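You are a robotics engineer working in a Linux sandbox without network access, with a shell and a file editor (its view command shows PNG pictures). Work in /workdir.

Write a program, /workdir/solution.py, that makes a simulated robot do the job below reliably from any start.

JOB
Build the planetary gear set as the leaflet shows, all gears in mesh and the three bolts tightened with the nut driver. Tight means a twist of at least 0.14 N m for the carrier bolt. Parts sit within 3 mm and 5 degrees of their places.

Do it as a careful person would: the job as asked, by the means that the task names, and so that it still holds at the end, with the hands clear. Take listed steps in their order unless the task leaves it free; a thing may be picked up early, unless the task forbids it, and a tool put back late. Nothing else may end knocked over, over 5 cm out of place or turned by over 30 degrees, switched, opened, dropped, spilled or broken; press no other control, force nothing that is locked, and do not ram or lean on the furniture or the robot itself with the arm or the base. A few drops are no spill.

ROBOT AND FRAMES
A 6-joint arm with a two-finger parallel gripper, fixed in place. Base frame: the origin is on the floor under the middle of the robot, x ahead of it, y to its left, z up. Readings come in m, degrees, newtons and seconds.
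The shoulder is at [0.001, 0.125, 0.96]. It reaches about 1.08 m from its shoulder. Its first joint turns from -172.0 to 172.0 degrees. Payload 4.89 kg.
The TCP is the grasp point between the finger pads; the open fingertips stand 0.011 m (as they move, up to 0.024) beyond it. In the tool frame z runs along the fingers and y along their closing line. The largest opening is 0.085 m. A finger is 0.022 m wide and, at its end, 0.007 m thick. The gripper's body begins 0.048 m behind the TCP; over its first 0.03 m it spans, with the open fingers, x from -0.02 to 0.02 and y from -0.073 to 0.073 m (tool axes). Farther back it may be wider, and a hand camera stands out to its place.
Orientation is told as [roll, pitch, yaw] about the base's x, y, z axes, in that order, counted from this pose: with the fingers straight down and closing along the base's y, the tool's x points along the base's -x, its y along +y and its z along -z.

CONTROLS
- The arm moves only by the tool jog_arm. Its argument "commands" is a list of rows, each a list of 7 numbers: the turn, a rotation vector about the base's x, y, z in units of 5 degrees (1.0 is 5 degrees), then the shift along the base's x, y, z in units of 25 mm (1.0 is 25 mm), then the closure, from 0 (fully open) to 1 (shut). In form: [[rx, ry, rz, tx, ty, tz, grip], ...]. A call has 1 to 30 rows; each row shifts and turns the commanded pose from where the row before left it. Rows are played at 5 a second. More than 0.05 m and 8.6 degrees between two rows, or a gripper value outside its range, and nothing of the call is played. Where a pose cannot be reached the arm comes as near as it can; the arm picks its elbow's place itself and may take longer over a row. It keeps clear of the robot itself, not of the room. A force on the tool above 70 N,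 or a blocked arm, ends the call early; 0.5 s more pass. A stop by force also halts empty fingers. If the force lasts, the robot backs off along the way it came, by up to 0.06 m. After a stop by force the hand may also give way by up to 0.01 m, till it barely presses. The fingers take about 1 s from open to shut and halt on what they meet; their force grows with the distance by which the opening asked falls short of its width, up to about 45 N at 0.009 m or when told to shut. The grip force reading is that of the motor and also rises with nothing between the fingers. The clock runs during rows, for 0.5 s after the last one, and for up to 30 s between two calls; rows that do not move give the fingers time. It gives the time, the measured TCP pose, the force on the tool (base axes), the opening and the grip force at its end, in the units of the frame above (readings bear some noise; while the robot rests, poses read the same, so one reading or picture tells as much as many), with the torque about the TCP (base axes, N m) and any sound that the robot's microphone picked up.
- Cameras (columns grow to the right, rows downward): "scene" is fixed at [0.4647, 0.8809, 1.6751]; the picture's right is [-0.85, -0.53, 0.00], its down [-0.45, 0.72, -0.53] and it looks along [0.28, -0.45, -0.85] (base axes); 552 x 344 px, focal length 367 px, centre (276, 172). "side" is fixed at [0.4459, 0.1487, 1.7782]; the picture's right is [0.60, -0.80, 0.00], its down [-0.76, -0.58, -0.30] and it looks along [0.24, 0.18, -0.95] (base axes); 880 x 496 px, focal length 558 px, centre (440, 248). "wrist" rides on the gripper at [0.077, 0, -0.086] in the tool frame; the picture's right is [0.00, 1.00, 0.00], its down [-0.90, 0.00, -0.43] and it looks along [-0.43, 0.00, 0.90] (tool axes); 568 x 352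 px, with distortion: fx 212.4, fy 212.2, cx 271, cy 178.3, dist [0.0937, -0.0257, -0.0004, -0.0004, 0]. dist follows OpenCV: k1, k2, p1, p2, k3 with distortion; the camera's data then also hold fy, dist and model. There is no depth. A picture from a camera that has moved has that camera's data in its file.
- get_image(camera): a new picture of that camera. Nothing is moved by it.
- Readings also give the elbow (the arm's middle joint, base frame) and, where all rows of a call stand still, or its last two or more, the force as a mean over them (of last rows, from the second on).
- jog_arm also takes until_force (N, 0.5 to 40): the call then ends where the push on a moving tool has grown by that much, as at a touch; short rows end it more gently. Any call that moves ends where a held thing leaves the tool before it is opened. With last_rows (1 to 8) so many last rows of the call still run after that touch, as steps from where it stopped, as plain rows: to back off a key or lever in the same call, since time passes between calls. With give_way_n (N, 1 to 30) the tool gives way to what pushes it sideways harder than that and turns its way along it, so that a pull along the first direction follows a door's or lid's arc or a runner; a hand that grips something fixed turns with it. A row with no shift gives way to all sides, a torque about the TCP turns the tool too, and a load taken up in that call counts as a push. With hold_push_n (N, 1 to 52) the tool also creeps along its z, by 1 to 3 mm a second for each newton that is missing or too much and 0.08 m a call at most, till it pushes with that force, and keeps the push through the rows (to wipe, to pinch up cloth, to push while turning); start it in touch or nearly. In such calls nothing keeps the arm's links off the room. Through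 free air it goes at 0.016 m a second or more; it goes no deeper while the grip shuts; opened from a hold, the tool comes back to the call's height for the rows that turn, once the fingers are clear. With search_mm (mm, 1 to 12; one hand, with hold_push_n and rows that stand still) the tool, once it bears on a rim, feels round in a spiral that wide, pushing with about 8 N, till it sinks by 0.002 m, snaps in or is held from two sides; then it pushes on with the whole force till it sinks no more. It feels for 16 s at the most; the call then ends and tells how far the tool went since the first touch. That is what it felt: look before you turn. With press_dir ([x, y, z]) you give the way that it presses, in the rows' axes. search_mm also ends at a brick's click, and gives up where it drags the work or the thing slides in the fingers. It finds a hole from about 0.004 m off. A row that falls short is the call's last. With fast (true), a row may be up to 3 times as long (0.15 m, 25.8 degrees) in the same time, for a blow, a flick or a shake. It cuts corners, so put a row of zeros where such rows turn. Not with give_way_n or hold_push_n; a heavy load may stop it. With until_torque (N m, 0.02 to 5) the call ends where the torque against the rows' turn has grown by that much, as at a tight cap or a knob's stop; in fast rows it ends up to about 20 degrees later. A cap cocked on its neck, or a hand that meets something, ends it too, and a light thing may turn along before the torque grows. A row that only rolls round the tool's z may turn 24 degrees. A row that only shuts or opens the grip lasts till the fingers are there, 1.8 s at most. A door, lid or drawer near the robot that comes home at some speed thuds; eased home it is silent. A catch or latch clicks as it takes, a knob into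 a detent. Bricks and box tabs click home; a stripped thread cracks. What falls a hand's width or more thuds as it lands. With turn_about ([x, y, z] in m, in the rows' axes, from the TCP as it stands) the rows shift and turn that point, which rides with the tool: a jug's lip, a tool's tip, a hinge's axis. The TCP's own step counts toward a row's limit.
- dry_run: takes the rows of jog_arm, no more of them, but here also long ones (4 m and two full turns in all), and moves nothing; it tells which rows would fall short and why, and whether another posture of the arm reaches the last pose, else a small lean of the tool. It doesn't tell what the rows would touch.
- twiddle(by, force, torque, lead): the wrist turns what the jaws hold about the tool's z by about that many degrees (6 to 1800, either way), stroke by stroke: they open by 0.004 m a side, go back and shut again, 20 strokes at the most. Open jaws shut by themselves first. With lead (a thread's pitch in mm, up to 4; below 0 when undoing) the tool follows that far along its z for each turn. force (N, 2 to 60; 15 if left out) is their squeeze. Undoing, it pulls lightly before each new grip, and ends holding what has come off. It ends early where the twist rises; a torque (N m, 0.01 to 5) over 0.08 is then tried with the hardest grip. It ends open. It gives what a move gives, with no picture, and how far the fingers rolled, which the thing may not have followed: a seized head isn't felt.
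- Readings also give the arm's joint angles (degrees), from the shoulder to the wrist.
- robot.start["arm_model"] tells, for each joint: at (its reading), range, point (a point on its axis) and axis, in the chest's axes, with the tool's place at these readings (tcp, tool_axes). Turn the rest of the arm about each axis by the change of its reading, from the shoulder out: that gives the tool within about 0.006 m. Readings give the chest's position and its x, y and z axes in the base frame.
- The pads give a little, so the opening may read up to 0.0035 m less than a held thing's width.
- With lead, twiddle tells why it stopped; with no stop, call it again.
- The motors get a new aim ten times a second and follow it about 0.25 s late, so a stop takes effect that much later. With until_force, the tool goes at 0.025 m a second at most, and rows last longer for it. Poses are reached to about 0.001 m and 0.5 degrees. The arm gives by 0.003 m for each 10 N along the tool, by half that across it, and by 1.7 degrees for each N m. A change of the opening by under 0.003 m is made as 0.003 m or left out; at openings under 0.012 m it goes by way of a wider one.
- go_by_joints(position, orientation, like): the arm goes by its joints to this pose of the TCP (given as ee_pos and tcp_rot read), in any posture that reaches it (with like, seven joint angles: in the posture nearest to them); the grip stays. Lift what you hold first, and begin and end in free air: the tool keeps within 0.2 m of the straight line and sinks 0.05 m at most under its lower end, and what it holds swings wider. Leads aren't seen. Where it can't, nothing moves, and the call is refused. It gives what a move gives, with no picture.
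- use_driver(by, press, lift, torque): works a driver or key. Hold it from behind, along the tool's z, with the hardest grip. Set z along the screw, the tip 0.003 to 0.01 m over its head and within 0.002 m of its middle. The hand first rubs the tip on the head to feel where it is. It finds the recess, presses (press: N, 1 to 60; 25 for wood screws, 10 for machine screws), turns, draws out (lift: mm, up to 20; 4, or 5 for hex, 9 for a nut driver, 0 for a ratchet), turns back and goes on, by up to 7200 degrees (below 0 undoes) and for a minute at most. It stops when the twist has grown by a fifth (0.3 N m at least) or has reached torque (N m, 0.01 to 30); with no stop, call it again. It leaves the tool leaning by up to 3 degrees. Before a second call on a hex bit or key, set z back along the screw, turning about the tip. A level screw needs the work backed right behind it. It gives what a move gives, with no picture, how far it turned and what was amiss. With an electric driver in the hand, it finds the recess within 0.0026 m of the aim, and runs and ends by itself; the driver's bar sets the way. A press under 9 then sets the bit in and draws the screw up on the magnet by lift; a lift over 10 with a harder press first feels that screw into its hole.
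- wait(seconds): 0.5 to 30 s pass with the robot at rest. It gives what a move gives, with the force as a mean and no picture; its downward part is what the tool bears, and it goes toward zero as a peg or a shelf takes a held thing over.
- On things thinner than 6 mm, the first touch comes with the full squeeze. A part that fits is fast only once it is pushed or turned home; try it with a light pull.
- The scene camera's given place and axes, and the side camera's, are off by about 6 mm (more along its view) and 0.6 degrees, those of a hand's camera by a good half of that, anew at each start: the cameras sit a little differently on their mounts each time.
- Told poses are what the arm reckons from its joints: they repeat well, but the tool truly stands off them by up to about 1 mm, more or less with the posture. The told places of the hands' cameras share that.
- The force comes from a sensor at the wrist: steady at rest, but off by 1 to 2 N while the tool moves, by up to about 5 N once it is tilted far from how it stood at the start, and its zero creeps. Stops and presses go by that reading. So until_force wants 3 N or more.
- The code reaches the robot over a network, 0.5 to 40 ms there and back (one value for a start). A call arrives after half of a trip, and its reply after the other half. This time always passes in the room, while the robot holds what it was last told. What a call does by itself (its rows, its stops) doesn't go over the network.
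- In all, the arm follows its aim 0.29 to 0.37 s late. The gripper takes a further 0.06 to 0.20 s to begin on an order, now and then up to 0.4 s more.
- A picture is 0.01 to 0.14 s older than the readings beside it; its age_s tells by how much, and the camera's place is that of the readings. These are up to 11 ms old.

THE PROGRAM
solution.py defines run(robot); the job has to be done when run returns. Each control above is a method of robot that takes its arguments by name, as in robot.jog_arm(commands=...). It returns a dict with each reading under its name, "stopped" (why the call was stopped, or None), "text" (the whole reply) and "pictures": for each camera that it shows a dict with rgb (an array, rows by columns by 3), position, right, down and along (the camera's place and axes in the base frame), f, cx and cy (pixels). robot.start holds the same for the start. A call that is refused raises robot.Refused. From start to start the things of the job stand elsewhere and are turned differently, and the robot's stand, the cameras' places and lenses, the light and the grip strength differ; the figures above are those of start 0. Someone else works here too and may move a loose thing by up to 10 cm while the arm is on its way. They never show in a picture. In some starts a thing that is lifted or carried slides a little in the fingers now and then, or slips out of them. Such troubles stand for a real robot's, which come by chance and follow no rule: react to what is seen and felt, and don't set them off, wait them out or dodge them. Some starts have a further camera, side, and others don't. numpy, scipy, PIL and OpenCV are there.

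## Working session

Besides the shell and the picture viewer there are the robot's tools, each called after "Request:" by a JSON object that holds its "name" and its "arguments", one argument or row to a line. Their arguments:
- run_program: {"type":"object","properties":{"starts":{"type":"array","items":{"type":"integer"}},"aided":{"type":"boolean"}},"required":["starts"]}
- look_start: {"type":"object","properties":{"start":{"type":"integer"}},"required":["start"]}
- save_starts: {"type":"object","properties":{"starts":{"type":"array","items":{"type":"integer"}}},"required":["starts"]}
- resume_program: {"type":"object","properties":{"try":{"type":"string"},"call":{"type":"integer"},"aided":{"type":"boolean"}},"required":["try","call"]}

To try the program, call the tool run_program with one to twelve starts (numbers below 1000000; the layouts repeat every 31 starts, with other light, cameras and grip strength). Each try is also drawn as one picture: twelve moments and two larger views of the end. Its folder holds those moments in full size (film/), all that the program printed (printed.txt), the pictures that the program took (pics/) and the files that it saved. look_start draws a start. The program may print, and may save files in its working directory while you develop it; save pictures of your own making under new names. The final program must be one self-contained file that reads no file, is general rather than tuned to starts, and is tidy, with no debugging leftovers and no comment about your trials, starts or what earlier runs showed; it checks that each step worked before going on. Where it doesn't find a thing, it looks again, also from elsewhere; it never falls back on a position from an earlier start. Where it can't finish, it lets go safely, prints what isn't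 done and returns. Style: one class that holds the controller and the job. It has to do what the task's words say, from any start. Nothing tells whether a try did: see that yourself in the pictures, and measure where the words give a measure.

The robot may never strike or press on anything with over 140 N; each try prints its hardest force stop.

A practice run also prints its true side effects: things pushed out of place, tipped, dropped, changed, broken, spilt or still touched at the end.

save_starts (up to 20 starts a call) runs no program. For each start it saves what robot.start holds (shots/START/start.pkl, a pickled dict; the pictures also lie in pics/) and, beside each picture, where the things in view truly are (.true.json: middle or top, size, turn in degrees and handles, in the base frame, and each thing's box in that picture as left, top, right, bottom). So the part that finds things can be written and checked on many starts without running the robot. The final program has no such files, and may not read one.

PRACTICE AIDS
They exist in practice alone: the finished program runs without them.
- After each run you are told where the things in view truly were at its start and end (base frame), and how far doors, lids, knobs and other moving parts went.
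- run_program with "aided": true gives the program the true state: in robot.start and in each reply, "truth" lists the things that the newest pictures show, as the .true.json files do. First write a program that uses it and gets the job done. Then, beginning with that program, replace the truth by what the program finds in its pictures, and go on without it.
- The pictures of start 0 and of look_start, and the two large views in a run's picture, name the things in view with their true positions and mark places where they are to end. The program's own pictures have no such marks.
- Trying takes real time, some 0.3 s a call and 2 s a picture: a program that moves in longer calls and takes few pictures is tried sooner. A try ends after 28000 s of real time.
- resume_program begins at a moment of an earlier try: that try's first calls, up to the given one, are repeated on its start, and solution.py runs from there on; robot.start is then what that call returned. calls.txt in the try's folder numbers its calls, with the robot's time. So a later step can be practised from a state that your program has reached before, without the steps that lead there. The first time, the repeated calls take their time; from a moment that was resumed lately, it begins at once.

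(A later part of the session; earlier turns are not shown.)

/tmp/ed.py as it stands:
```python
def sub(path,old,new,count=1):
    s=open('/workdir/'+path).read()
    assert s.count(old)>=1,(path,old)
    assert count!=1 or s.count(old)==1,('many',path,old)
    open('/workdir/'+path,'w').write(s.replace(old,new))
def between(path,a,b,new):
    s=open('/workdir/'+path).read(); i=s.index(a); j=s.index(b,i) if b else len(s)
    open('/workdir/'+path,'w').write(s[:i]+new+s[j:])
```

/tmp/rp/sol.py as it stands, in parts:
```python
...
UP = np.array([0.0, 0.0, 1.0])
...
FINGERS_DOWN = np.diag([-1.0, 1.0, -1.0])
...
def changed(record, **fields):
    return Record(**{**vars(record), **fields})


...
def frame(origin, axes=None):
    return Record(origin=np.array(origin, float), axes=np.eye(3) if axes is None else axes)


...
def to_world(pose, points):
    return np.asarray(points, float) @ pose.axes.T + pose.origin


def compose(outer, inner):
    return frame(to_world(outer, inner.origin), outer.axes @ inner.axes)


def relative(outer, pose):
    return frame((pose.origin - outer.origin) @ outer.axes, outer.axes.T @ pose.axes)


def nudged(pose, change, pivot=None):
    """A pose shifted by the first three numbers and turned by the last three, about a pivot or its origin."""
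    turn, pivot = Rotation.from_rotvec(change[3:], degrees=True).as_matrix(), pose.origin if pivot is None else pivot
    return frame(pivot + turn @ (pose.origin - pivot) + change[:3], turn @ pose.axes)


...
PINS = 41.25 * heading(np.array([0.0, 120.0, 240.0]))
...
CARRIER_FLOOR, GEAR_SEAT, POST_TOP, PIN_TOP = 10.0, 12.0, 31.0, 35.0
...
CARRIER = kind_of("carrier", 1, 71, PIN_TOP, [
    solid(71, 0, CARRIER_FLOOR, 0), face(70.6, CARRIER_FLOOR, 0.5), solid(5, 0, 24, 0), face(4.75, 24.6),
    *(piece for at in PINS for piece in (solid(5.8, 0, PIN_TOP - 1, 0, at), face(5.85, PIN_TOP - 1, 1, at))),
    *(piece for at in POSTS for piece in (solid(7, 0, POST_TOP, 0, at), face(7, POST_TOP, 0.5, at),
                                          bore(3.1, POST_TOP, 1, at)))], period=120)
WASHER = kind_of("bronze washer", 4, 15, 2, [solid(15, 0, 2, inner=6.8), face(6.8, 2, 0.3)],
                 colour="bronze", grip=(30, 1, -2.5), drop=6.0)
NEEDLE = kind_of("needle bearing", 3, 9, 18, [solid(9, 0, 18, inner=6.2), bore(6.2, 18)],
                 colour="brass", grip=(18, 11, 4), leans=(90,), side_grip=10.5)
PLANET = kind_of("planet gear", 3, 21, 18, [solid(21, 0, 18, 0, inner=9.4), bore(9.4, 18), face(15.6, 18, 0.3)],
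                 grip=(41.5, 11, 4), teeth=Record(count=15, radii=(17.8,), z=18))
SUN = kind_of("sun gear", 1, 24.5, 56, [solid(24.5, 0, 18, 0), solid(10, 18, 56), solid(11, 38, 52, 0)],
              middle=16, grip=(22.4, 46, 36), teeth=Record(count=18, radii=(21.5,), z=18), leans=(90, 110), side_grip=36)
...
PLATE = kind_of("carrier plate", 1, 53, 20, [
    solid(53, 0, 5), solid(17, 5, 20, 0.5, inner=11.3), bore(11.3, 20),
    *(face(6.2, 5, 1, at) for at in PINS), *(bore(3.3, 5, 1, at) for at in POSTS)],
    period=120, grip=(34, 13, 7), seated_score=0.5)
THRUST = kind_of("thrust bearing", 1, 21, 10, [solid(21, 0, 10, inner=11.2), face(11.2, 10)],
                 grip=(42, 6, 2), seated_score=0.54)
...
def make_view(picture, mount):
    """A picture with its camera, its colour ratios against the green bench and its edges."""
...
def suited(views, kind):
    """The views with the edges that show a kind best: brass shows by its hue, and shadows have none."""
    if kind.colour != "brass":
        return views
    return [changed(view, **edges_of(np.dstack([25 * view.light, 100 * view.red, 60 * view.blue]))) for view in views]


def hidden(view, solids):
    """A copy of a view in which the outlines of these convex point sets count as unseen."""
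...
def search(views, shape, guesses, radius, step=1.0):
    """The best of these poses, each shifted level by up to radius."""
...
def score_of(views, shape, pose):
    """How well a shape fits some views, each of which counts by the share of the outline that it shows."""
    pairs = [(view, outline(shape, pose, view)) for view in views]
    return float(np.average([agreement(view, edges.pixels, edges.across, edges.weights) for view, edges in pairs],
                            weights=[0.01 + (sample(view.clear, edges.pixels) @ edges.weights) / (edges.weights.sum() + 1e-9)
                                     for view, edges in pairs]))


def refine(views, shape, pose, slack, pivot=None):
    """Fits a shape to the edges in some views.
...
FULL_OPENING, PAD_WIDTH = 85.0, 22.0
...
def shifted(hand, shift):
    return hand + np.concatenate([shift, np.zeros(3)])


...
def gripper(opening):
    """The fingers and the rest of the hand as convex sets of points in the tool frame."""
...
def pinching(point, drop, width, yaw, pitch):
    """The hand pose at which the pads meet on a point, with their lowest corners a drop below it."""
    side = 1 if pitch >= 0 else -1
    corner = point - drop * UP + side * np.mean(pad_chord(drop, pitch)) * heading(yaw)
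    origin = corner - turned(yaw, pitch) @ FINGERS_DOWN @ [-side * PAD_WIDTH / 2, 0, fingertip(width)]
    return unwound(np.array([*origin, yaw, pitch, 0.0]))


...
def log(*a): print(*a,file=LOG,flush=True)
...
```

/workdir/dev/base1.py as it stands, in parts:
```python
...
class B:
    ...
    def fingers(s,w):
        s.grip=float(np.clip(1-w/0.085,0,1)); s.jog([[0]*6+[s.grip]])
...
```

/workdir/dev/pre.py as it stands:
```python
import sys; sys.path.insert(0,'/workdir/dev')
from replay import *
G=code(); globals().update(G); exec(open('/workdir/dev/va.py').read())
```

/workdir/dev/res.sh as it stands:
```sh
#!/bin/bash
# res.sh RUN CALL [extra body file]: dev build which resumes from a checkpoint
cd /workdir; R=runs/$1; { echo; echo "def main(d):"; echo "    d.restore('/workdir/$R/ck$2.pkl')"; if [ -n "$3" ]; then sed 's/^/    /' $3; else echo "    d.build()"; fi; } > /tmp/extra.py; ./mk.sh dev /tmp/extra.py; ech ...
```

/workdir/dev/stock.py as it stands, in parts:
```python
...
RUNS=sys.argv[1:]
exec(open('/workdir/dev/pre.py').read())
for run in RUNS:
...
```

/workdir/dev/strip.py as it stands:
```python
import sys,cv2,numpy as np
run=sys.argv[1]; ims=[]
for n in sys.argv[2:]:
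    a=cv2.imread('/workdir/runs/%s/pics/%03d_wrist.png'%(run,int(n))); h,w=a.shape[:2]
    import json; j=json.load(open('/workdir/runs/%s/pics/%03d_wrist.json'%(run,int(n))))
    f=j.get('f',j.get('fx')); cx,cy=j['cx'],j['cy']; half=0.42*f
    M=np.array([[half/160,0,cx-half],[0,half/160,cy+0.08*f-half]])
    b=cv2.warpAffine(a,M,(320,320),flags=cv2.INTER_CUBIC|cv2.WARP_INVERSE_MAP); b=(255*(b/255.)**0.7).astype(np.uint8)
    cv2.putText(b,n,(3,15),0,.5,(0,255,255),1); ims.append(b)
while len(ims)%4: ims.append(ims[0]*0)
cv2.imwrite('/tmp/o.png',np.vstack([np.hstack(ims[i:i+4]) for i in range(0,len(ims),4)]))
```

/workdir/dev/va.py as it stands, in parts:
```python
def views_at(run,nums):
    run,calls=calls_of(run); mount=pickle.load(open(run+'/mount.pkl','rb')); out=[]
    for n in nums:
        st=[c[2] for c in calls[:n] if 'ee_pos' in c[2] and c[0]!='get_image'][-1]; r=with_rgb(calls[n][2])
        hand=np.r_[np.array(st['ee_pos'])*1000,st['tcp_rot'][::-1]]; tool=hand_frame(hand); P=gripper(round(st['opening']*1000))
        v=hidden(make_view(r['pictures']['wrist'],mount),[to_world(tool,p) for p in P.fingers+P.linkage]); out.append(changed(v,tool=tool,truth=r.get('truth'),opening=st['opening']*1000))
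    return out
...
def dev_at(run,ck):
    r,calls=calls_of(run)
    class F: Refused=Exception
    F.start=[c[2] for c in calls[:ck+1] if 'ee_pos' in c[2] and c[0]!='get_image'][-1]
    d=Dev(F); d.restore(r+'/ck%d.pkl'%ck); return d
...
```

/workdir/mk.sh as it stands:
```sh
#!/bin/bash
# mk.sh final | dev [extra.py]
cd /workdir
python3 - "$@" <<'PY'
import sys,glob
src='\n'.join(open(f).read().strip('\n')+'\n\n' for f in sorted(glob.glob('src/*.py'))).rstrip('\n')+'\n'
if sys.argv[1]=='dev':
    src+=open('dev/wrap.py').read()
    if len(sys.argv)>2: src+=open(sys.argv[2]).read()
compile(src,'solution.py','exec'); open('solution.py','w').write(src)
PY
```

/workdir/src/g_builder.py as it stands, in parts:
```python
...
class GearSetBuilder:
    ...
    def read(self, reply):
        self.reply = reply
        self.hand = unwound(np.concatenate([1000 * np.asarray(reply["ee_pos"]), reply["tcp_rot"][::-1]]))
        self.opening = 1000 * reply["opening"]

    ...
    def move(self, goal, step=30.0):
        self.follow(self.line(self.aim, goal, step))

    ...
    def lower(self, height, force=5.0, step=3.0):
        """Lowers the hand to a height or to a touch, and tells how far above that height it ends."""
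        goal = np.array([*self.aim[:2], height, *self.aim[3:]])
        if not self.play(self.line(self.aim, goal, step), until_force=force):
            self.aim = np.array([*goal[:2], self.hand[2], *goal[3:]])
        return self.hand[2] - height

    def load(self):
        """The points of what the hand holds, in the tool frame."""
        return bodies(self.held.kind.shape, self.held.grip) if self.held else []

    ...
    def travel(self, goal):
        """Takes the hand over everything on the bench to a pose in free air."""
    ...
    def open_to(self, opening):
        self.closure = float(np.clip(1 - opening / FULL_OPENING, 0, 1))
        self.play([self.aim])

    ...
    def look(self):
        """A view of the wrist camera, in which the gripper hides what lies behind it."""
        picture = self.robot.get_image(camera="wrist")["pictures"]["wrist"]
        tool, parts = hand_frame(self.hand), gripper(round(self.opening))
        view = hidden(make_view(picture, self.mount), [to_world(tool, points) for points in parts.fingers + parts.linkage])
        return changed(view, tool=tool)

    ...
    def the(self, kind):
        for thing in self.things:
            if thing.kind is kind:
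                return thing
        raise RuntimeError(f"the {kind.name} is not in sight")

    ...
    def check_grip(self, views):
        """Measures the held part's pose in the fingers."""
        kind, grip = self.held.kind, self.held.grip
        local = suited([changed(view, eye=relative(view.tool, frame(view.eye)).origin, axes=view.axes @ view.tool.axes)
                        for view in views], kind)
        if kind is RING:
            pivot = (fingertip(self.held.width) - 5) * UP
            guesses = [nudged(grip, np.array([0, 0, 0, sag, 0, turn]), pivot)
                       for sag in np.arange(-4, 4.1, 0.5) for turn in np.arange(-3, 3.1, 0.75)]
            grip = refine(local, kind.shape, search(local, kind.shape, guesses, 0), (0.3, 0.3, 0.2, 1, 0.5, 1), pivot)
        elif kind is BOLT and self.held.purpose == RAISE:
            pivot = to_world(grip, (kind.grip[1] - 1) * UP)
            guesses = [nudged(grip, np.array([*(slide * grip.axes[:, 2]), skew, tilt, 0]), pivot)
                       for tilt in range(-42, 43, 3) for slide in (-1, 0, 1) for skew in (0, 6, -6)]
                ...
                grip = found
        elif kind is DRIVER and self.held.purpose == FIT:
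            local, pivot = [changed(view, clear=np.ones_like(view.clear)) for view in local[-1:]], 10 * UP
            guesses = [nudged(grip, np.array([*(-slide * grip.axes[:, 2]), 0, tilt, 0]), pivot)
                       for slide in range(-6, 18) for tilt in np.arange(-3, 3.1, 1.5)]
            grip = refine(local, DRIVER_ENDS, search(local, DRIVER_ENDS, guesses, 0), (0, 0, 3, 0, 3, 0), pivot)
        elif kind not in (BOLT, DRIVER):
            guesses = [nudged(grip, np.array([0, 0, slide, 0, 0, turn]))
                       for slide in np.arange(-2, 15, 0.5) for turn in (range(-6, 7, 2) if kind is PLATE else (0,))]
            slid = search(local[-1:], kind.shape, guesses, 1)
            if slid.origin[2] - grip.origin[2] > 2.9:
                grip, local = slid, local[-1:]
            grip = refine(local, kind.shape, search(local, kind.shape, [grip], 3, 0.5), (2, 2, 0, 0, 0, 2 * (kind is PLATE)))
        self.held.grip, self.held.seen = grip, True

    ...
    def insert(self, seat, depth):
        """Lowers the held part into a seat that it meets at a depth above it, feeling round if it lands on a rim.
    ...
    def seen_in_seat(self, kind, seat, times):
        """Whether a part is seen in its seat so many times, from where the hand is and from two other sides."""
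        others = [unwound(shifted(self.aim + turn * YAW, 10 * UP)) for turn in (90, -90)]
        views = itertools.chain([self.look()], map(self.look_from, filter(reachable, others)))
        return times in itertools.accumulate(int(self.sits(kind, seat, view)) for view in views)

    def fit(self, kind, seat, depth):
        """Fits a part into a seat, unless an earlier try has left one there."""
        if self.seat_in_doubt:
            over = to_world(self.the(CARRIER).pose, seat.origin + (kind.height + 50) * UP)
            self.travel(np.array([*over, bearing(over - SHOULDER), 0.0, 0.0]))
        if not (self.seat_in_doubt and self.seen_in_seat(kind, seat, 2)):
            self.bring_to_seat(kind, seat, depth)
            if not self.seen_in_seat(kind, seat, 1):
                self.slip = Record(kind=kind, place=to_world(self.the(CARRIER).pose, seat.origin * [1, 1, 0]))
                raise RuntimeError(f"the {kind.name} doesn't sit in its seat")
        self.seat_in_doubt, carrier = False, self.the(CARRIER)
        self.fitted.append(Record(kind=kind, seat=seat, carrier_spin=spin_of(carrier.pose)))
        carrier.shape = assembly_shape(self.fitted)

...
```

```bash
cd /workdir && cat >> dev/va.py <<'E'
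def raw_views(run,nums,mount,opening):
    """Views from the pictures of a final-build run; the tool's pose follows from the camera's."""
    import json
    def pic(n):
        j=json.load(open('/workdir/runs/%s/pics/%03d_wrist.json'%(run,n))); j['rgb']=cv2.imread('/workdir/runs/%s/pics/%03d_wrist.png'%(run,n))[:,:,::-1].copy(); return j
    out=[]
    for n in nums:
        v=make_view(pic(n),mount); c=CAM_IN_TOOL
        axes=(c.axes.T@v.told.axes).T; tool=frame(v.told.origin-axes@c.origin,axes); P=gripper(round(opening))
        out.append(changed(hidden(v,[to_world(tool,p) for p in P.fingers+P.linkage]),tool=tool,image=pic(n)['rgb'].astype(np.float32)))
    return out
def cam_from(run,n):
    global CAM_IN_TOOL
    v=views_at(run,[n])[0]; CAM_IN_TOOL=frame(relative(v.tool,frame(v.told.origin)).origin,v.told.axes@v.tool.axes)
E
cat > /tmp/t.py <<'E'
exec(open('/workdir/dev/pre.py').read())
cam_from('063_start502',106); d=dev_at('063_start502',92)
ims=[]
for n in (71,73,93,95,114,116,124,138,154,220,222,233,252,265):
    v=raw_views('062_start502',[n],d.mount,29.5)[0]
    local=[changed(v, eye=relative(v.tool, frame(v.eye)).origin, axes=v.axes @ v.tool.axes)]
    g=frame(np.array([0,0,21.0]),FINGERS_DOWN)
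    g1=refine(local,WASHER.shape,search(local,WASHER.shape,[g],4,0.5),(2,2,0,0,0,0))
    g2=refine(local,WASHER.shape,g1,(2,2,2,5,15,0))
    g2=refine(local,WASHER.shape,g2,(2,2,2,5,15,0))
    print(n,v.tool.origin,'flat',g1.origin,'%.2f'%score_of(local,WASHER.shape,g1),'free',g2.origin,Rotation.from_matrix(g2.axes@g.axes.T).as_rotvec(degrees=True),'%.2f'%score_of(local,WASHER.shape,g2),'world',compose(v.tool,g1).origin,compose(v.tool,g2).origin)
c=d.the(CARRIER); print(to_world(c.pose,PINS))
E
python3 /tmp/t.py
```

```text
71 [ 608.2  -638.06  822.08] flat [-1.41  0.18 21.  ] 0.96 free [-2.25  0.06 21.54] [-0.89  1.96 -0.  ] 0.96 world [ 609.09 -639.18  801.08] [ 609.49 -639.93  800.54]
73 [ 572.51 -590.43  811.46] flat [-1.33  0.2  21.  ] 0.94 free [-1.26  0.25 20.9 ] [ 0.74 -0.25 -0.  ] 0.95 world [ 573.46 -591.34  790.45] [ 573.46 -591.25  790.56]
93 [ 663.68 -553.4   824.15] flat [ 0.17  0.21 21.  ] 0.90 free [ 0.27  0.19 20.85] [-0.03  0.53  0.  ] 0.90 world [ 663.5  -553.23  803.15] [ 663.41 -553.27  803.29]
95 [ 604.96 -566.33  814.62] flat [ 0.13  0.17 21.  ] 0.88 free [ 0.36  0.17 20.68] [-0.32  0.82  0.  ] 0.87 world [ 604.82 -566.19  793.62] [ 604.61 -566.24  793.94]
114 [ 572.52 -621.08  821.38] flat [-3.82  0.42 21.  ] 0.77 free [-3.07  0.16 18.63] [ 0.5  -5.88  0.  ] 0.92 world [ 575.21 -623.83  800.38] [ 574.54 -623.41  802.75]
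116 [ 533.95 -575.34  812.17] flat [-3.73  0.13 21.  ] 0.75 free [-3.55  0.2  20.83] [-0.38  0.6  -0.  ] 0.71 world [ 536.37 -578.2   791.17] [ 536.31 -578.02  791.35]
124 [ 533.2  -572.64  796.71] flat [-4.75 -0.02 21.  ] 0.86 free [-4.69 -0.07 20.  ] [ 0.44 -4.41 -0.  ] 0.89 world [ 536.16 -576.39  775.71] [ 536.09 -576.38  776.71]
138 [ 533.76 -573.35  796.88] flat [-4.27 -0.08 21.  ] 0.70 free [-4.95 -0.03 20.5 ] [ 0.49 -8.05 -0.01] 0.90 world [ 536.36 -576.76  775.89] [ 536.84 -577.26  776.39]
154 [ 531.26 -572.12  796.57] flat [-3.99  0.47 21.  ] 0.52 free [-4.18  0.18 19.48] [ 2.62 -9.39 -0.18] 0.84 world [ 534.1  -574.97  775.57] [ 534.01 -575.29  777.09]
220 [ 572.59 -622.    822.76] flat [-0.78  0.23 21.  ] 0.94 free [-0.13  0.12 20.34] [-0.52 -0.69  0.  ] 0.90 world [ 573.18 -622.65  801.77] [ 572.69 -622.22  802.43]
222 [ 535.01 -575.83  813.15] flat [-0.78  0.11 21.  ] 0.83 free [-0.91  0.15 21.26] [ 0.45 -0.92 -0.  ] 0.81 world [ 535.56 -576.36  792.15] [ 535.68 -576.44  791.89]
233 [ 534.8  -575.98  798.18] flat [-1.17  0.03 21.  ] 0.87 free [-1.25 -0.01 21.13] [-0.65 -0.8   0.  ] 0.86 world [ 535.53 -576.89  777.18] [ 535.55 -576.97  777.05]
252 [ 536.03 -576.44  798.37] flat [-1.2   0.05 21.  ] 0.86 free [-1.4  -0.03 21.53] [-0.89 -2.49  0.  ] 0.87 world [ 536.84 -577.33  777.36] [ 536.9  -577.53  776.83]
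265 [ 531.71 -575.17  797.86] flat [-1.15  0.01 21.  ] 0.89 free [-1.63 -0.05 21.99] [-0.06 -3.55 -0.  ] 0.92 world [ 532.49 -576.14  776.87] [ 532.75 -576.56  775.88]
[[ 605.28 -565.97  739.46]
 [ 534.47 -575.54  739.46]
 [ 578.16 -632.07  739.46]]
```

```bash
cd /workdir && cat > /tmp/extra.py <<'E'

def main(d):
    r=d.robot.start; print(r['text'][:420].replace('\n',' | '))
    d.robot.get_image(camera='side'); d.look()
    print([(t['name'][-7:],t['centre'],t['tilt'],t['yaw']) for t in d.robot.truth if 'washer' in t['name'] or 'planet carrier' in t['name']])
E
./mk.sh dev /tmp/extra.py
```

```text
(no output)
```

Request:
{"name": "resume_program", "arguments": {
  "try": "runs/062_start502",
  "call": 98,
  "aided": true
}}

```text
start 502: the program ran to its end; ended at 226 s after 2 calls; force stops 0; side effects: gs washer1 is still touched; picture: runs/064_start502/film.png
truly, at the start (base frame, m): planet carrier middle [0.573, -0.591, 0.757], turned 38.0 degrees; bronze thrust washer middle [0.721, -0.294, 0.759], turned -135.0 degrees; bronze thrust washer middle [0.687, -0.328, 0.759], turned -135.0 degrees; bronze thrust washer middle [0.654, -0.362, 0.759], turned -135.0 degrees; bronze thrust washer middle [0.62, -0.396, 0.759], turned -135.0 degrees; needle bearing middle [0.738, -0.463, 0.749], turned 11.0 degrees; planet gear middle [0.31, -0.538, 0.749], turned 45.0 degrees; needle bearing middle [0.593, -0.226, 0.749], turned 150.0 degrees; planet gear middle [0.509, -0.4, 0.749], turned -175.0 degrees; needle bearing middle [0.701, -0.444, 0.749], turned -140.0 degrees; planet gear middle [0.141, -0.713, 0.749], turned -139.0 degrees; sun gear middle [0.417, -0.531, 0.768], turned -52.0 degrees; ring gear middle [0.429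, -0.72, 0.756], turned -22.0 degrees; carrier plate middle [0.882, -0.442, 0.75], turned 146.0 degrees; thrust bearing middle [0.304, -0.629, 0.745], turned 154.0 degrees; carrier bolt middle [0.653, -0.5, 0.747], turned -121.0 degrees
truly, at the end (base frame, m): planet carrier middle [0.573, -0.591, 0.757], turned 38.0 degrees; bronze thrust washer middle [0.721, -0.294, 0.759], turned -135.0 degrees; bronze thrust washer middle [0.533, -0.572, 0.776], turned 162.0 degrees; bronze thrust washer middle [0.605, -0.566, 0.751], turned -25.0 degrees; bronze thrust washer middle [0.573, -0.591, 0.751], turned -87.0 degrees; needle bearing middle [0.738, -0.463, 0.749], turned 11.0 degrees; planet gear middle [0.31, -0.538, 0.749], turned 45.0 degrees; needle bearing middle [0.593, -0.226, 0.749], turned 150.0 degrees; planet gear middle [0.509, -0.4, 0.749], turned -175.0 degrees; needle bearing middle [0.701, -0.444, 0.749], turned -140.0 degrees; planet gear middle [0.141, -0.713, 0.749], turned -139.0 degrees; sun gear middle [0.417, -0.531, 0.768], turned -52.0 degrees; ring gear middle [0.429, -0.72, 0.756], turned -22.0 degrees; carrier plate middle [0.882, -0.442, 0.75], turned 146.0 degrees; thrust bearing middle [0.304, -0.629, 0.745], turned 154.0 degrees; carrier bolt middle [0.653, -0.5, 0.747], turned -121.0 degrees
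time: 226.0 | ee_pos: [0.5328, -0.5722, 0.7897] | tcp_rot: [-0.3, 0.0, -50.2] | contact_force: [-0.5, 0.5, 0.9] | moment: [-0.11, -0.1, 0.01] | opening: 0.0293 | grasp_force: 40.5 | joint angles: [-60.7, 46.3, 0.0, 78.3, 124.6, 90.3, -10.6] | elbow: [0.2157, -0.2639, 1.2539] | joints allow a turn about the tool's z of: [180.0, -160.0] | chest position: [0.0001, 0.0, 0.9601] | chest axes: [[1.0, 0.0, 0.0], [0.0, 1.0, 0.0], [0.0, 0.0, 1.0]]
[('carrier', [0.573, -0.591, 0.757], 0, 38.0), (' washer', [0.721, -0.294, 0.759], 0, -135.0), (' washer', [0.533, -0.572, 0.776], 2, 162.0), (' washer', [0.605, -0.566, 0.751], 0, -25.0), (' washer', [0.573, -0.591, 0.751], 0, -87.0)]
```

Request:
{"name": "resume_program", "arguments": {
  "try": "runs/062_start502",
  "call": 91,
  "aided": true
}}

```text
start 502: the program ran to its end; ended at 215 s after 2 calls; force stops 0; side effects: gs washer1 is still touched; picture: runs/065_start502/film.png
truly, at the start (base frame, m): planet carrier middle [0.573, -0.591, 0.757], turned 38.0 degrees; bronze thrust washer middle [0.721, -0.294, 0.759], turned -135.0 degrees; bronze thrust washer middle [0.687, -0.328, 0.759], turned -135.0 degrees; bronze thrust washer middle [0.654, -0.362, 0.759], turned -135.0 degrees; bronze thrust washer middle [0.62, -0.396, 0.759], turned -135.0 degrees; needle bearing middle [0.738, -0.463, 0.749], turned 11.0 degrees; planet gear middle [0.31, -0.538, 0.749], turned 45.0 degrees; needle bearing middle [0.593, -0.226, 0.749], turned 150.0 degrees; planet gear middle [0.509, -0.4, 0.749], turned -175.0 degrees; needle bearing middle [0.701, -0.444, 0.749], turned -140.0 degrees; planet gear middle [0.141, -0.713, 0.749], turned -139.0 degrees; sun gear middle [0.417, -0.531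, 0.768], turned -52.0 degrees; ring gear middle [0.429, -0.72, 0.756], turned -22.0 degrees; carrier plate middle [0.882, -0.442, 0.75], turned 146.0 degrees; thrust bearing middle [0.304, -0.629, 0.745], turned 154.0 degrees; carrier bolt middle [0.653, -0.5, 0.747], turned -121.0 degrees
truly, at the end (base frame, m): planet carrier middle [0.573, -0.591, 0.757], turned 38.0 degrees; bronze thrust washer middle [0.721, -0.294, 0.759], turned -135.0 degrees; bronze thrust washer middle [0.687, -0.328, 0.759], turned -135.0 degrees; bronze thrust washer middle [0.605, -0.566, 0.751], turned -25.0 degrees; bronze thrust washer middle [0.573, -0.591, 0.751], turned -87.0 degrees; needle bearing middle [0.738, -0.463, 0.749], turned 11.0 degrees; planet gear middle [0.31, -0.538, 0.749], turned 45.0 degrees; needle bearing middle [0.593, -0.226, 0.749], turned 150.0 degrees; planet gear middle [0.509, -0.4, 0.749], turned -175.0 degrees; needle bearing middle [0.701, -0.444, 0.749], turned -140.0 degrees; planet gear middle [0.141, -0.713, 0.749], turned -139.0 degrees; sun gear middle [0.417, -0.531, 0.768], turned -52.0 degrees; ring gear middle [0.429, -0.72, 0.756], turned -22.0 degrees; carrier plate middle [0.882, -0.442, 0.75], turned 146.0 degrees; thrust bearing middle [0.304, -0.629, 0.745], turned 154.0 degrees; carrier bolt middle [0.653, -0.5, 0.747], turned -121.0 degrees
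time: 215.2 | ee_pos: [0.687, -0.3281, 0.777] | tcp_rot: [0.0, 0.0, 11.9] | contact_force: [-0.3, 0.1, 0.6] | mean force: [-0.02, 0.4, 0.35] | moment: [-0.03, -0.07, 0.01] | opening: 0.0293 | grasp_force: 40.4 | joint angles: [-38.5, 43.5, 0.0, 86.1, 129.6, 90.0, -50.4] | elbow: [0.2931, -0.1771, 1.2688] | joints allow a turn about the tool's z of: [220.0, -120.0] | chest position: [0.0001, 0.0, 0.9601] | chest axes: [[1.0, 0.0, 0.0], [0.0,
[('carrier', [0.573, -0.591, 0.757], 0, 38.0), (' washer', [0.721, -0.294, 0.759], 0, -135.0), (' washer', [0.687, -0.328, 0.759], 0, -135.0), (' washer', [0.605, -0.566, 0.751], 0, -25.0), (' washer', [0.573, -0.591, 0.751], 0, -87.0)]
```

```bash
cd /workdir && grep -n "def search" -A28 src/c_vision.py; grep -n "def refine" -A22 src/c_vision.py; cat > /tmp/t.py <<'E'
exec(open('/workdir/dev/pre.py').read())
cam_from('063_start502',106); d=dev_at('063_start502',92)
for n in (71,73,93,95,114,116,124,138,154,220,222,233):
    v=raw_views('062_start502',[n],d.mount,29.5)[0]
    local=[changed(v, eye=relative(v.tool, frame(v.eye)).origin, axes=v.axes @ v.tool.axes)]
    R=[]
    for z in range(11,27,2):
        g=frame(np.array([0,0,float(z)]),FINGERS_DOWN)
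        g1=refine(local,WASHER.shape,search(local,WASHER.shape,[g],8,0.5),(2,2,0,0,0,0)); R.append('%d:%+.1f/%.2f'%(z,g1.origin[0],score_of(local,WASHER.shape,g1)))
    print(n,*R)
E
python3 /tmp/t.py
```

```text
128:def search(views, shape, guesses, radius, step=1.0):
129-    """The best of these poses, each shifted level by up to radius."""
130-    ticks = np.arange(-int(radius / step), int(radius / step) + 1) * step
131-    shifts = corners(ticks, ticks, (0,))
132-    shifts = shifts[np.linalg.norm(shifts, axis=1) <= radius]
133-    scores = np.zeros((len(guesses), len(shifts)))
134-    for (row, pose), view in itertools.product(enumerate(guesses), views):
135-        edges = outline(shape, pose, view)
136-        pixels = project(view, to_world(pose, edges.points) + shifts[:, None])
137-        scores[row] += agreement(view, pixels, edges.across, edges.weights)
138-    row, column = np.unravel_index(scores.argmax(), scores.shape)
139-    return frame(guesses[row].origin + shifts[column], guesses[row].axes)
140-
141-
142-def nearest_edges(view, edges, reach):
143-    """For each model point, the place of the picture's edge across it, and a weight."""
144-    ticks = np.arange(-reach - 1, reach + 1.01, 0.25)
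145-    lines = edges.pixels[:, None] + ticks[:, None] * edges.across[:, None]
146-    profile = sample(view.image, lines)
147-    steps, ticks = profile[:, 6:] - profile[:, :-6], ticks[3:-3]
148-    strength = np.linalg.norm(steps, axis=2) * (~edges.dark[:, None] | (steps.sum(axis=2) > 0))
149-    peaks = (strength[:, 1:-1] >= strength[:, :-2]) & (strength[:, 1:-1] > strength[:, 2:])
150-    merit = peaks * strength[:, 1:-1] * np.exp(-0.5 * (ticks[1:-1] / (0.6 * reach)) ** 2)
151-    rows, best = np.arange(len(merit)), merit.argmax(axis=1) + 1
152-    before, peak, after = (strength[rows, best + k] for k in (-1, 0, 1))
153-    offsets = ticks[best] + 0.125 * (before - after) / np.minimum(before - 2 * peak + after, -1e-6)
154-    usable = (merit.max(axis=1) > 0) & (sample(view.clear, lines).min(axis=1) > 0.99)
155-    weights = usable * edges.weights * np.clip(peak / (6 * view.grain) - 0.3, 0, 1)
156-    return edges.pixels + (usable * offsets)[:, None] * edges.across, weights
167:def refine(views, shape, pose, slack, pivot=None):
168-    """Fits a shape to the edges in some views.
169-
170-    slack says how far the pose may be off: along x, y, z and about x, y, z.
171-    """
172-    def posed(change):
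173-        return nudged(pose, change * slack, pivot)
174-
175-    def misses(change):
176-        moved = posed(change)
177-        return np.concatenate([((project(view, to_world(moved, edges.points)) - places) * edges.across).sum(axis=1)
178-                               for view, edges, (places, _) in zip(views, outlines, matches)])
179-
180-    change = np.zeros(6)
181-    for reach in (2.5, 2.0, 1.5, 1.5):
182-        outlines = [outline(shape, posed(change), view) for view in views]
183-        matches = [nearest_edges(view, edges, reach) for view, edges in zip(views, outlines)]
184-        trust = np.concatenate([weights for _, weights in matches])
185-        errors = misses(change)
186-        slopes = np.stack([(misses(change + 0.01 * row) - errors) / 0.01 for row in np.eye(6)], axis=1)
187-        step = np.zeros(6)
188-        for _ in range(4):
189-            weighted = slopes.T * trust / (1 + ((errors + slopes @ step) / (0.25 * reach)) ** 2)
71 11:+4.7/0.66 13:+3.6/0.83 15:+2.4/0.93 17:+1.3/0.95 19:+0.2/0.95 21:-1.4/0.96 23:-3.3/0.97 25:-4.7/0.96
73 11:+4.6/0.49 13:+3.4/0.67 15:+2.3/0.85 17:+1.3/0.89 19:+0.2/0.92 21:-1.3/0.94 23:-3.1/0.95 25:-4.8/0.95
93 11:+5.7/0.50 13:+4.6/0.62 15:+3.4/0.81 17:+3.5/0.82 19:+1.5/0.89 21:+0.2/0.90 23:-1.3/0.89 25:-3.3/0.88
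95 11:+6.8/0.64 13:+6.2/0.68 15:+3.5/0.79 17:+2.4/0.86 19:+1.4/0.85 21:+0.1/0.88 23:-1.3/0.88 25:-3.4/0.91
114 11:+2.6/0.91 13:+1.3/0.91 15:-0.5/0.94 17:-2.4/0.95 19:-3.7/0.94 21:-4.8/0.92 23:-6.0/0.86 25:-7.2/0.71
116 11:+2.4/0.84 13:+1.2/0.84 15:-0.3/0.87 17:-2.5/0.90 19:-3.9/0.90 21:-5.0/0.89 23:-6.1/0.83 25:-7.2/0.73
124 11:+2.7/0.74 13:+1.3/0.83 15:-0.9/0.88 17:-2.5/0.89 19:-3.7/0.90 21:-4.8/0.86 23:-5.9/0.75 25:-7.1/0.64
138 11:+2.7/0.85 13:+1.0/0.85 15:-1.0/0.87 17:-2.3/0.89 19:-3.3/0.87 21:-4.3/0.72 23:-5.6/0.56 25:-6.8/0.50
154 11:+2.4/0.75 13:+0.6/0.80 15:-0.7/0.83 17:-1.9/0.81 19:-3.0/0.71 21:-4.2/0.60 23:-9.1/0.68 25:-6.8/0.45
220 11:+5.2/0.57 13:+4.1/0.78 15:+3.0/0.83 17:+2.0/0.87 19:+0.8/0.88 21:-0.8/0.94 23:-2.7/0.96 25:-4.1/0.95
222 11:+7.1/0.55 13:+5.6/0.54 15:+1.8/0.52 17:+2.2/0.71 19:+0.9/0.71 21:-0.8/0.83 23:-2.7/0.92 25:-4.1/0.92
233 11:+8.0/0.71 13:+5.8/0.73 15:+3.9/0.78 17:+2.2/0.85 19:+0.5/0.89 21:-1.2/0.87 23:-2.4/0.88 25:-3.4/0.84
```

```bash
cd /workdir && python3 - <<'E'
import re,glob,collections
import numpy as np
D=collections.defaultdict(list)
for f in sorted(glob.glob('runs/0[3-5]*/log.txt')):
    for l in open(f):
        m=re.match(r'GRIP #(\d+) (.*?) \[(.*?)\] change \[(.*?)\] \[(.*?)\] score (\S+) TRUE d=\[(.*?)\]',l)
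        if m:
            ch=np.array(m[4].split(),float); d=np.array(m[7].split(),float)
            if m[2] in('bolt','nut driver'): continue
            D[m[2]].append((f[5:17],int(m[1]),ch,d,float(m[6])))
for k,v in D.items():
    ch=np.array([x[2] for x in v]); print(k,len(v),'x pct',np.percentile(ch[:,0],[1,10,50,90,99]).round(1))
    for x in v:
        if np.linalg.norm(x[3])<30 and (abs(x[2][0])>2 or abs(x[2][2])>2 or abs(x[3][2])>2.6): print('   ',x)
E
```

```text
bronze washer 290 x pct [-1.3 -0.7 -0.3  0.1  0.4]
    ('032_start226', 120, array([-4.21,  0.2 ,  0.  ]), array([ 3.08, -0.55, -4.73]), 0.91)
    ('032_start226', 127, array([1.15, 0.22, 0.  ]), array([ 2.03,  0.15, -5.73]), 0.59)
    ('059_start419', 108, array([-1.32,  0.16,  0.  ]), array([ 0.97,  0.84, -2.83]), 0.86)
needle bearing 215 x pct [-1.5 -1.2 -0.7 -0.1  0.3]
    ('030_start150', 187, array([-2.53,  0.14,  0.  ]), array([ 0.63,  1.82, -2.43]), 0.81)
planet gear 210 x pct [-1.1 -0.6 -0.   0.5  1.1]
    ('030_start142', 286, array([ 2.61, -0.14,  7.  ]), array([ 0.27,  1.9 , -4.3 ]), 0.53)
    ('031_start153', 260, array([-0.86,  0.  ,  3.  ]), array([ 0.59,  1.84, -2.95]), 0.65)
    ('032_start220', 245, array([-2.43,  0.52,  0.  ]), array([-1.42, -0.65,  2.5 ]), 0.7)
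    ('032_start226', 247, array([ 2.12, -0.16,  0.  ]), array([-0.32, -0.2 , -1.04]), 0.69)
    ('051_start310', 238, array([-0.89, -0.13,  0.  ]), array([-0.87, -0.21,  2.63]), 0.73)
    ('059_start407', 427, array([-1.03,  0.23,  3.  ]), array([ 0.13,  1.5 , -2.97]), 0.7)
sun gear 72 x pct [-1.  -0.6  0.1  0.5  1.3]
    ('054_start364', 252, array([ 2.01, -0.01,  3.5 ]), array([-1.69, -1.24,  1.63]), 0.82)
ring gear 153 x pct [-1.1 -0.8 -0.1  0.3  1.8]
    ('032_start226', 319, array([2.15, 0.39, 3.03]), array([-2.87,  1.33,  5.1 ]), 0.17)
    ('032_start226', 330, array([-2.53, -0.07, -0.82]), array([-0.95,  1.11,  6.16]), 0.12)
    ('036_start232', 810, array([0.44, 0.06, 1.04]), array([-0.32,  0.01,  3.16]), 0.28)
    ('051_start329', 415, array([ 3.55, -0.04, -2.57]), array([-3.47,  0.26, 20.48]), 0.2)
    ('051_start329', 483, array([-0.06, -0.88,  4.35]), array([0.33, 0.09, 3.01]), 0.47)
    ('059_start427', 469, array([-0.83,  0.01,  2.06]), array([-0.49,  0.06, -0.98]), 0.61)
carrier plate 69 x pct [-0.5 -0.4 -0.   0.3  0.5]
    ('031_start14/', 398, array([0.02, 0.54, 0.  ]), array([-0.53, -0.56,  6.44]), 0.23)
thrust bearing 62 x pct [-1.3 -0.9 -0.6 -0.2  0.2]
    ('031_start14/', 949, array([-1.52,  0.38,  5.  ]), array([ 1.1 ,  0.38, -1.96]), 0.78)
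```

```bash
cd /workdir && python3 - <<'E'
import sys; sys.path.insert(0,'dev')
from ed import *
p='src/g_builder.py'
sub(p,"""                       for slide in np.arange(-2, 15, 0.5) for turn in (range(-6, 7, 2) if kind is PLATE else (0,))]
            slid = search(local[-1:], kind.shape, guesses, 1)
            if slid.origin[2] - grip.origin[2] > 2.9:
""","""                       for slide in np.arange(-9, 15, 0.5) for turn in (range(-6, 7, 2) if kind is PLATE else (0,))]
            slid = search(local[-1:], kind.shape, guesses, 0)
            if abs(slid.origin[2] - grip.origin[2]) > 2.9:
""")
sub(p,'''        """Measures the held part's pose in the fingers."""
''','''        """Measures the held part's pose in the fingers.

        To the camera a slide along the fingers looks like a shift across them; only a small shift is believed.
        """
''')
sub(p,"""    def fit(self, kind, seat, depth):
""",'''    def strip_down(self, seat):
        """Runs the fingertips down a pin on which a washer may hang wedged; tells whether one then lies in the seat."""
        self.open_to(17)
        hand = pinching(to_world(self.the(CARRIER).pose, seat.origin + 8 * UP), 0, 17, self.aim[3], 0)
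        self.travel(shifted(hand, 45 * UP))
        self.lower(hand[2], 8)
        self.move(shifted(hand, 45 * UP), 15)
        self.open_to(50)
        return self.seen_in_seat(WASHER, seat, 1)

    def fit(self, kind, seat, depth):
''')
sub(p,"            if not self.seen_in_seat(kind, seat, 1):\n","            if not (self.seen_in_seat(kind, seat, 1) or kind is WASHER and self.strip_down(seat)):\n")
E
cat > /tmp/t.py <<'E'
exec(open('/workdir/dev/pre.py').read())
import re,glob,sys
K={k.name:k for k in (WASHER,NEEDLE,PLANET,SUN,PLATE,THRUST)}
print(pinching(np.array([600,0,758.]),0,17,0,0))
for f in sorted(glob.glob('/workdir/runs/0[35][2489]*/log.txt'))[int(sys.argv[1])::2]:
    run=f.split('/')[-2]
    if not glob.glob('/workdir/runs/%s/pics/*png'%run): continue
    out=[]
    for l in open(f):
        m=re.match(r'GRIP #(\d+) (.*?) \[(.*?)\] change \[(.*?)\] \[(.*?)\] score (\S+) TRUE d=\[(.*?)\]',l)
        if m and m[2] in K and m[2]!='carrier plate':
            k=K[m[2]]; o=np.array(m[3].split(),float); ch=np.array(m[4].split(),float); dd=np.array(m[7].split(),float)
            try: v=views_at(run,[int(m[1])])[0]
            except Exception as e: continue
            local=suited([changed(v, eye=relative(v.tool, frame(v.eye)).origin, axes=v.axes @ v.tool.axes)],k)
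            g=frame(o-ch,FINGERS_DOWN)
            s=search(local,k.shape,[nudged(g,np.array([0,0,z,0,0,0])) for z in np.arange(-9,15,.5)],0).origin[2]-g.origin[2]
            true=ch[2]+dd[2] if np.linalg.norm(dd)<30 else np.nan
            if abs(s)>2.4 or abs(true)>2.6: print(run,m[1],k.name,'slide',s,'true %.1f'%true,'old',ch,flush=True)
E
(python3 /tmp/t.py 0 > /tmp/a0.txt & python3 /tmp/t.py 1 > /tmp/a1.txt; wait); cat /tmp/a0.txt /tmp/a1.txt
```

```text
[589.     0.   781.95   0.     0.     0.  ]
032_start220 245 planet gear slide -3.0 true 2.5 old [-2.43  0.52  0.  ]
032_start225 80 bronze washer slide -2.5 true -0.8 old [-0.69  0.08  0.  ]
032_start225 137 needle bearing slide -2.5 true -1.3 old [-1.5   0.33  0.  ]
054_start356 83 bronze washer slide -2.5 true 0.0 old [-0.44  0.08  0.  ]
059_start419 108 bronze washer slide -2.5 true -2.8 old [-1.32  0.16  0.  ]
[589.     0.   781.95   0.     0.     0.  ]
032_start226 120 bronze washer slide -5.0 true -4.7 old [-4.21  0.2   0.  ]
032_start226 127 bronze washer slide 0.0 true -5.7 old [1.15 0.22 0.  ]
032_start226 247 planet gear slide 2.5 true -1.0 old [ 2.12 -0.16  0.  ]
054_start364 252 sun gear slide 6.0 true 5.1 old [ 2.01 -0.01  3.5 ]
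```

```bash
cd /workdir && python3 - <<'E'
import json,glob
import numpy as np
# pictures near the carrier in run 506
for f in sorted(glob.glob('runs/062_start506/pics/*_wrist.json')):
    j=json.load(open(f)); p=np.array(j['position']); a=np.array(j['along']); t=p+a*(0.76-p[2])/a[2]
    if p[2]<0.97 and np.hypot(t[0]-.83,t[1]-.315)<0.07: print(f.split('/')[-1][:3],end=' ')
E
```

```text
044 047 049 052 054 057 072 074 079 093 095 101 115 117 123 136 138 144 157 159 165 196 198 205 234 236 242 255 257 264 277 279 285 299 306 355 360 379 381 388 417 422 473 480 513 515 523 534 568 574 593 597 601 606 610 614 618 637 641 645 649 654 658 675 743 747 751 756 760 764 819 824 
```

```bash
cd /workdir && python3 - <<'E'
import sys; sys.path.insert(0,'dev')
from ed import *
p='src/g_builder.py'
sub(p,"if abs(slid.origin[2] - grip.origin[2]) > 2.9:","if not -3.4 < slid.origin[2] - grip.origin[2] < 2.9:")
sub(p,"seat.origin + 8 * UP), 0, 17,","seat.origin + 10 * UP), 2, 17,")
E
python3 dev/strip.py 062_start506 165 196 198 205 234 236 242 255 257 264 277 279 285 299 306 360
```

```text
(no output)
```

View /tmp/o.png

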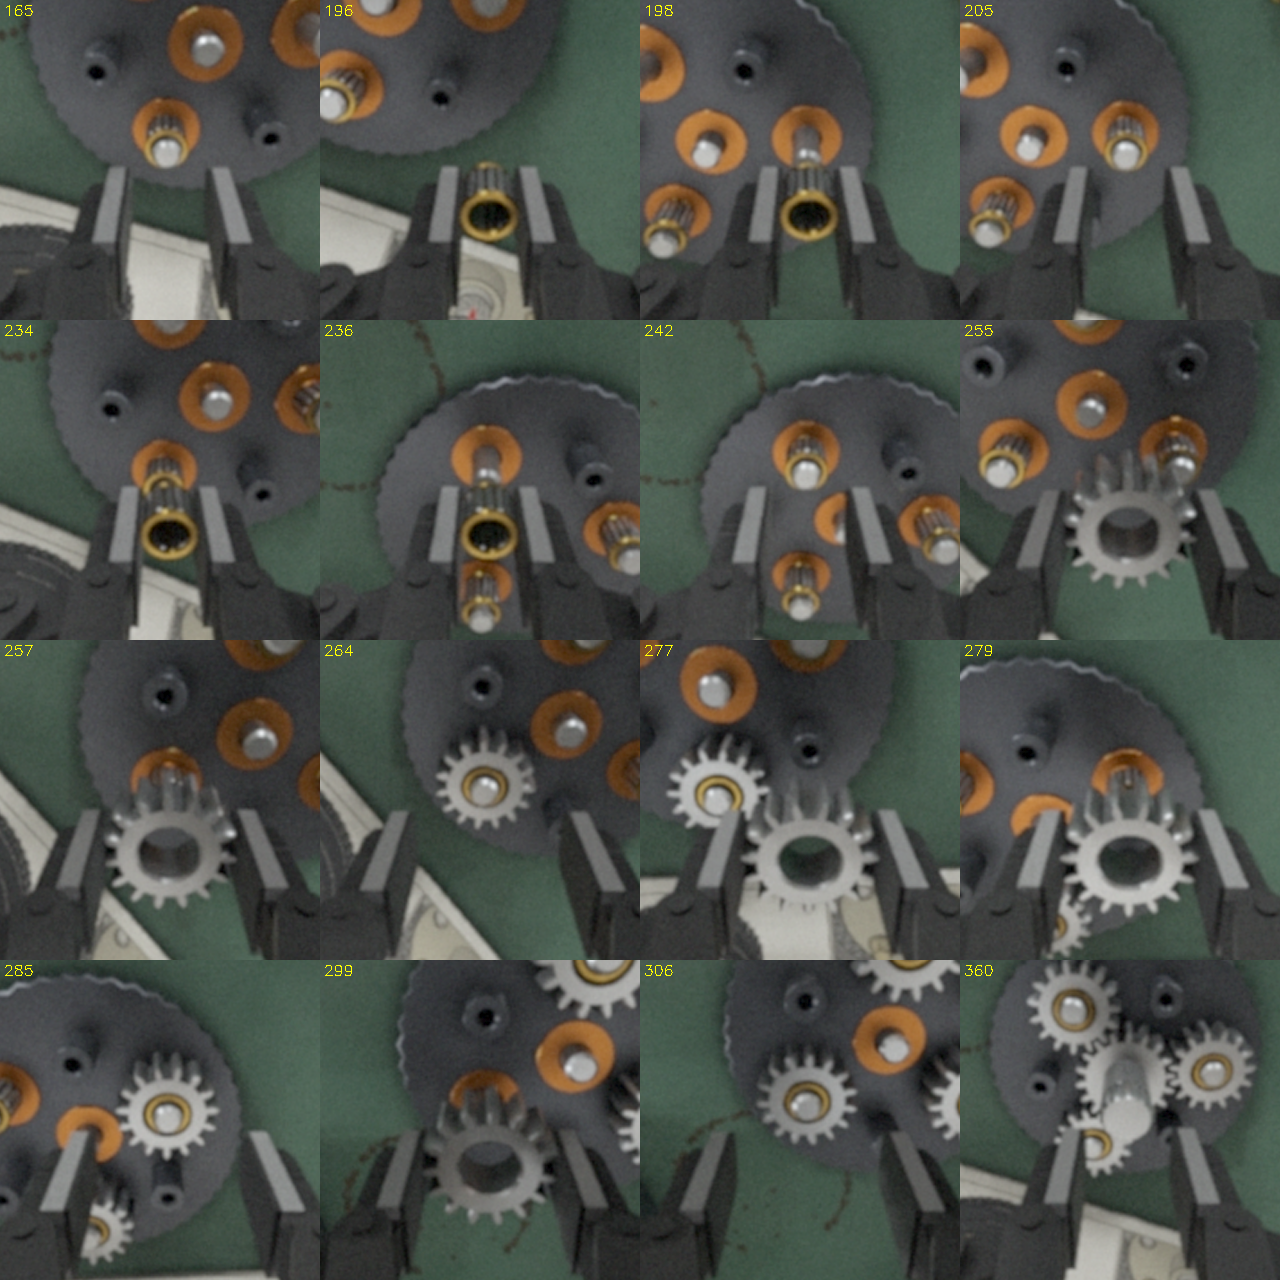

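```bash
cd /workdir && cat > /tmp/body2.py <<'E'
seat=frame(PINS[1]+CARRIER_FLOOR*UP); d.closure=1-d.opening/FULL_OPENING
print(d.seen_in_seat(WASHER,seat,1), d.strip_down(seat))
E
dev/res.sh 063_start502 92 /tmp/body2.py
```

```text
runs/063_start502
```

Request:
{"name": "resume_program", "arguments": {
  "try": "runs/062_start502",
  "call": 136,
  "aided": true
}}

```text
start 502: the program ran to its end; ended at 296 s after 14 calls; force stops 0; side effects: none; picture: runs/066_start502/film.png
truly, at the start (base frame, m): planet carrier middle [0.573, -0.591, 0.757], turned 38.0 degrees; bronze thrust washer middle [0.721, -0.294, 0.759], turned -135.0 degrees; bronze thrust washer middle [0.687, -0.328, 0.759], turned -135.0 degrees; bronze thrust washer middle [0.654, -0.362, 0.759], turned -135.0 degrees; bronze thrust washer middle [0.62, -0.396, 0.759], turned -135.0 degrees; needle bearing middle [0.738, -0.463, 0.749], turned 11.0 degrees; planet gear middle [0.31, -0.538, 0.749], turned 45.0 degrees; needle bearing middle [0.593, -0.226, 0.749], turned 150.0 degrees; planet gear middle [0.509, -0.4, 0.749], turned -175.0 degrees; needle bearing middle [0.701, -0.444, 0.749], turned -140.0 degrees; planet gear middle [0.141, -0.713, 0.749], turned -139.0 degrees; sun gear middle [0.417, -0.531, 0.768], turned -52.0 degrees; ring gear middle [0.429, -0.72, 0.756], turned -22.0 degrees; carrier plate middle [0.882, -0.442, 0.75], turned 146.0 degrees; thrust bearing middle [0.304, -0.629, 0.745], turned 154.0 degrees; carrier bolt middle [0.653, -0.5, 0.747], turned -121.0 degrees
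truly, at the end (base frame, m): planet carrier middle [0.573, -0.591, 0.757], turned 38.0 degrees; bronze thrust washer middle [0.721, -0.294, 0.759], turned -135.0 degrees; bronze thrust washer middle [0.531, -0.57, 0.765], turned -140.0 degrees; bronze thrust washer middle [0.605, -0.566, 0.751], turned -25.0 degrees; bronze thrust washer middle [0.573, -0.591, 0.751], turned -87.0 degrees; needle bearing middle [0.738, -0.463, 0.749], turned 11.0 degrees; planet gear middle [0.31, -0.538, 0.749], turned 45.0 degrees; needle bearing middle [0.593, -0.226, 0.749], turned 150.0 degrees; planet gear middle [0.509, -0.4, 0.749], turned -175.0 degrees; needle bearing middle [0.701, -0.444, 0.749], turned -140.0 degrees; planet gear middle [0.141, -0.713, 0.749], turned -139.0 degrees; sun gear middle [0.417, -0.531, 0.768], turned -52.0 degrees; ring gear middle [0.429, -0.72, 0.756], turned -22.0 degrees; carrier plate middle [0.882, -0.442, 0.75], turned 146.0 degrees; thrust bearing middle [0.304, -0.629, 0.745], turned 154.0 degrees; carrier bolt middle [0.653, -0.5, 0.747], turned -121.0 degrees
False False
```

```bash
cd /workdir && cat runs/066_start502/log.txt | cut -c1-200
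```

```text
SITS #93 bronze washer False 0.14 gap 1.5 
   #94 jog 17  t=275 [ 532.7 -574.2  840.4] [39.5 -0.1  0. ] F [0.1, 0.9, -0.3] M [-0.12, 0.03, 0.0] op 34.8 0.0    
SITS #95 bronze washer False 0.15 gap 0.4 
   #96 jog 28  t=282 [ 532.8 -574.   840.5] [-140.1    0.     0.1] F [0.3, 0.8, 0.1] M [-0.12, 0.05, 0.01] op 34.8 0.1    
SITS #97 bronze washer False 0.21 gap 2.1 
CONFIRM #97 bronze washer 2 TRUE d=[  1.77  -1.69 -21.54] tilt 49  real 8s
   #98 jog 1  t=283 [ 532.8 -574.   840.5] [-140.     0.     0.1] F [0.2, 0.5, 0.0] M [-0.07, 0.04, 0.0] op 16.7 0.0    
   #99 jog 5  t=285 [ 534.5 -575.9  827. ] [-140.    0.    0.] F [-0.6, 0.5, -0.2] M [-0.06, -0.07, 0.01] op 16.7 0.1    
   #100 jog 16 {'until_force': 8} t=289 [ 534.8 -576.   782.2] [-140.     0.     0.1] F [-0.6, 0.3, 0.2] M [-0.03, -0.08, 0.0] op 16.7 0.0    
   #101 jog 5  t=290 [ 534.7 -575.6  826.6] [-140.     0.     0.1] F [-0.1, -0.4, -0.7] M [0.06, -0.02, -0.01] op 16.7 0.1    
   #102 jog 1  t=292 [ 534.8 -575.6  826.6] [-140.     0.     0.1] F [-0.3, -0.5, -0.8] M [0.08, -0.05, -0.02] op 49.9 0.1    
SITS #103 bronze washer False 0.17 gap 0.7 
   #104 jog 17  t=296 [ 534.9 -575.6  836.9] [-50.2   0.    0.2] F [0.1, 0.4, -0.5] M [-0.06, 0.01, 0.02] op 49.9 0.0    
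SITS #105 bronze washer False 0.25 gap 0.6 
CONFIRM #105 bronze washer 2 TRUE d=[  4.13  -5.89 -14.54] tilt 90  real 17s
END real 17s cpu 1s mem 149
```

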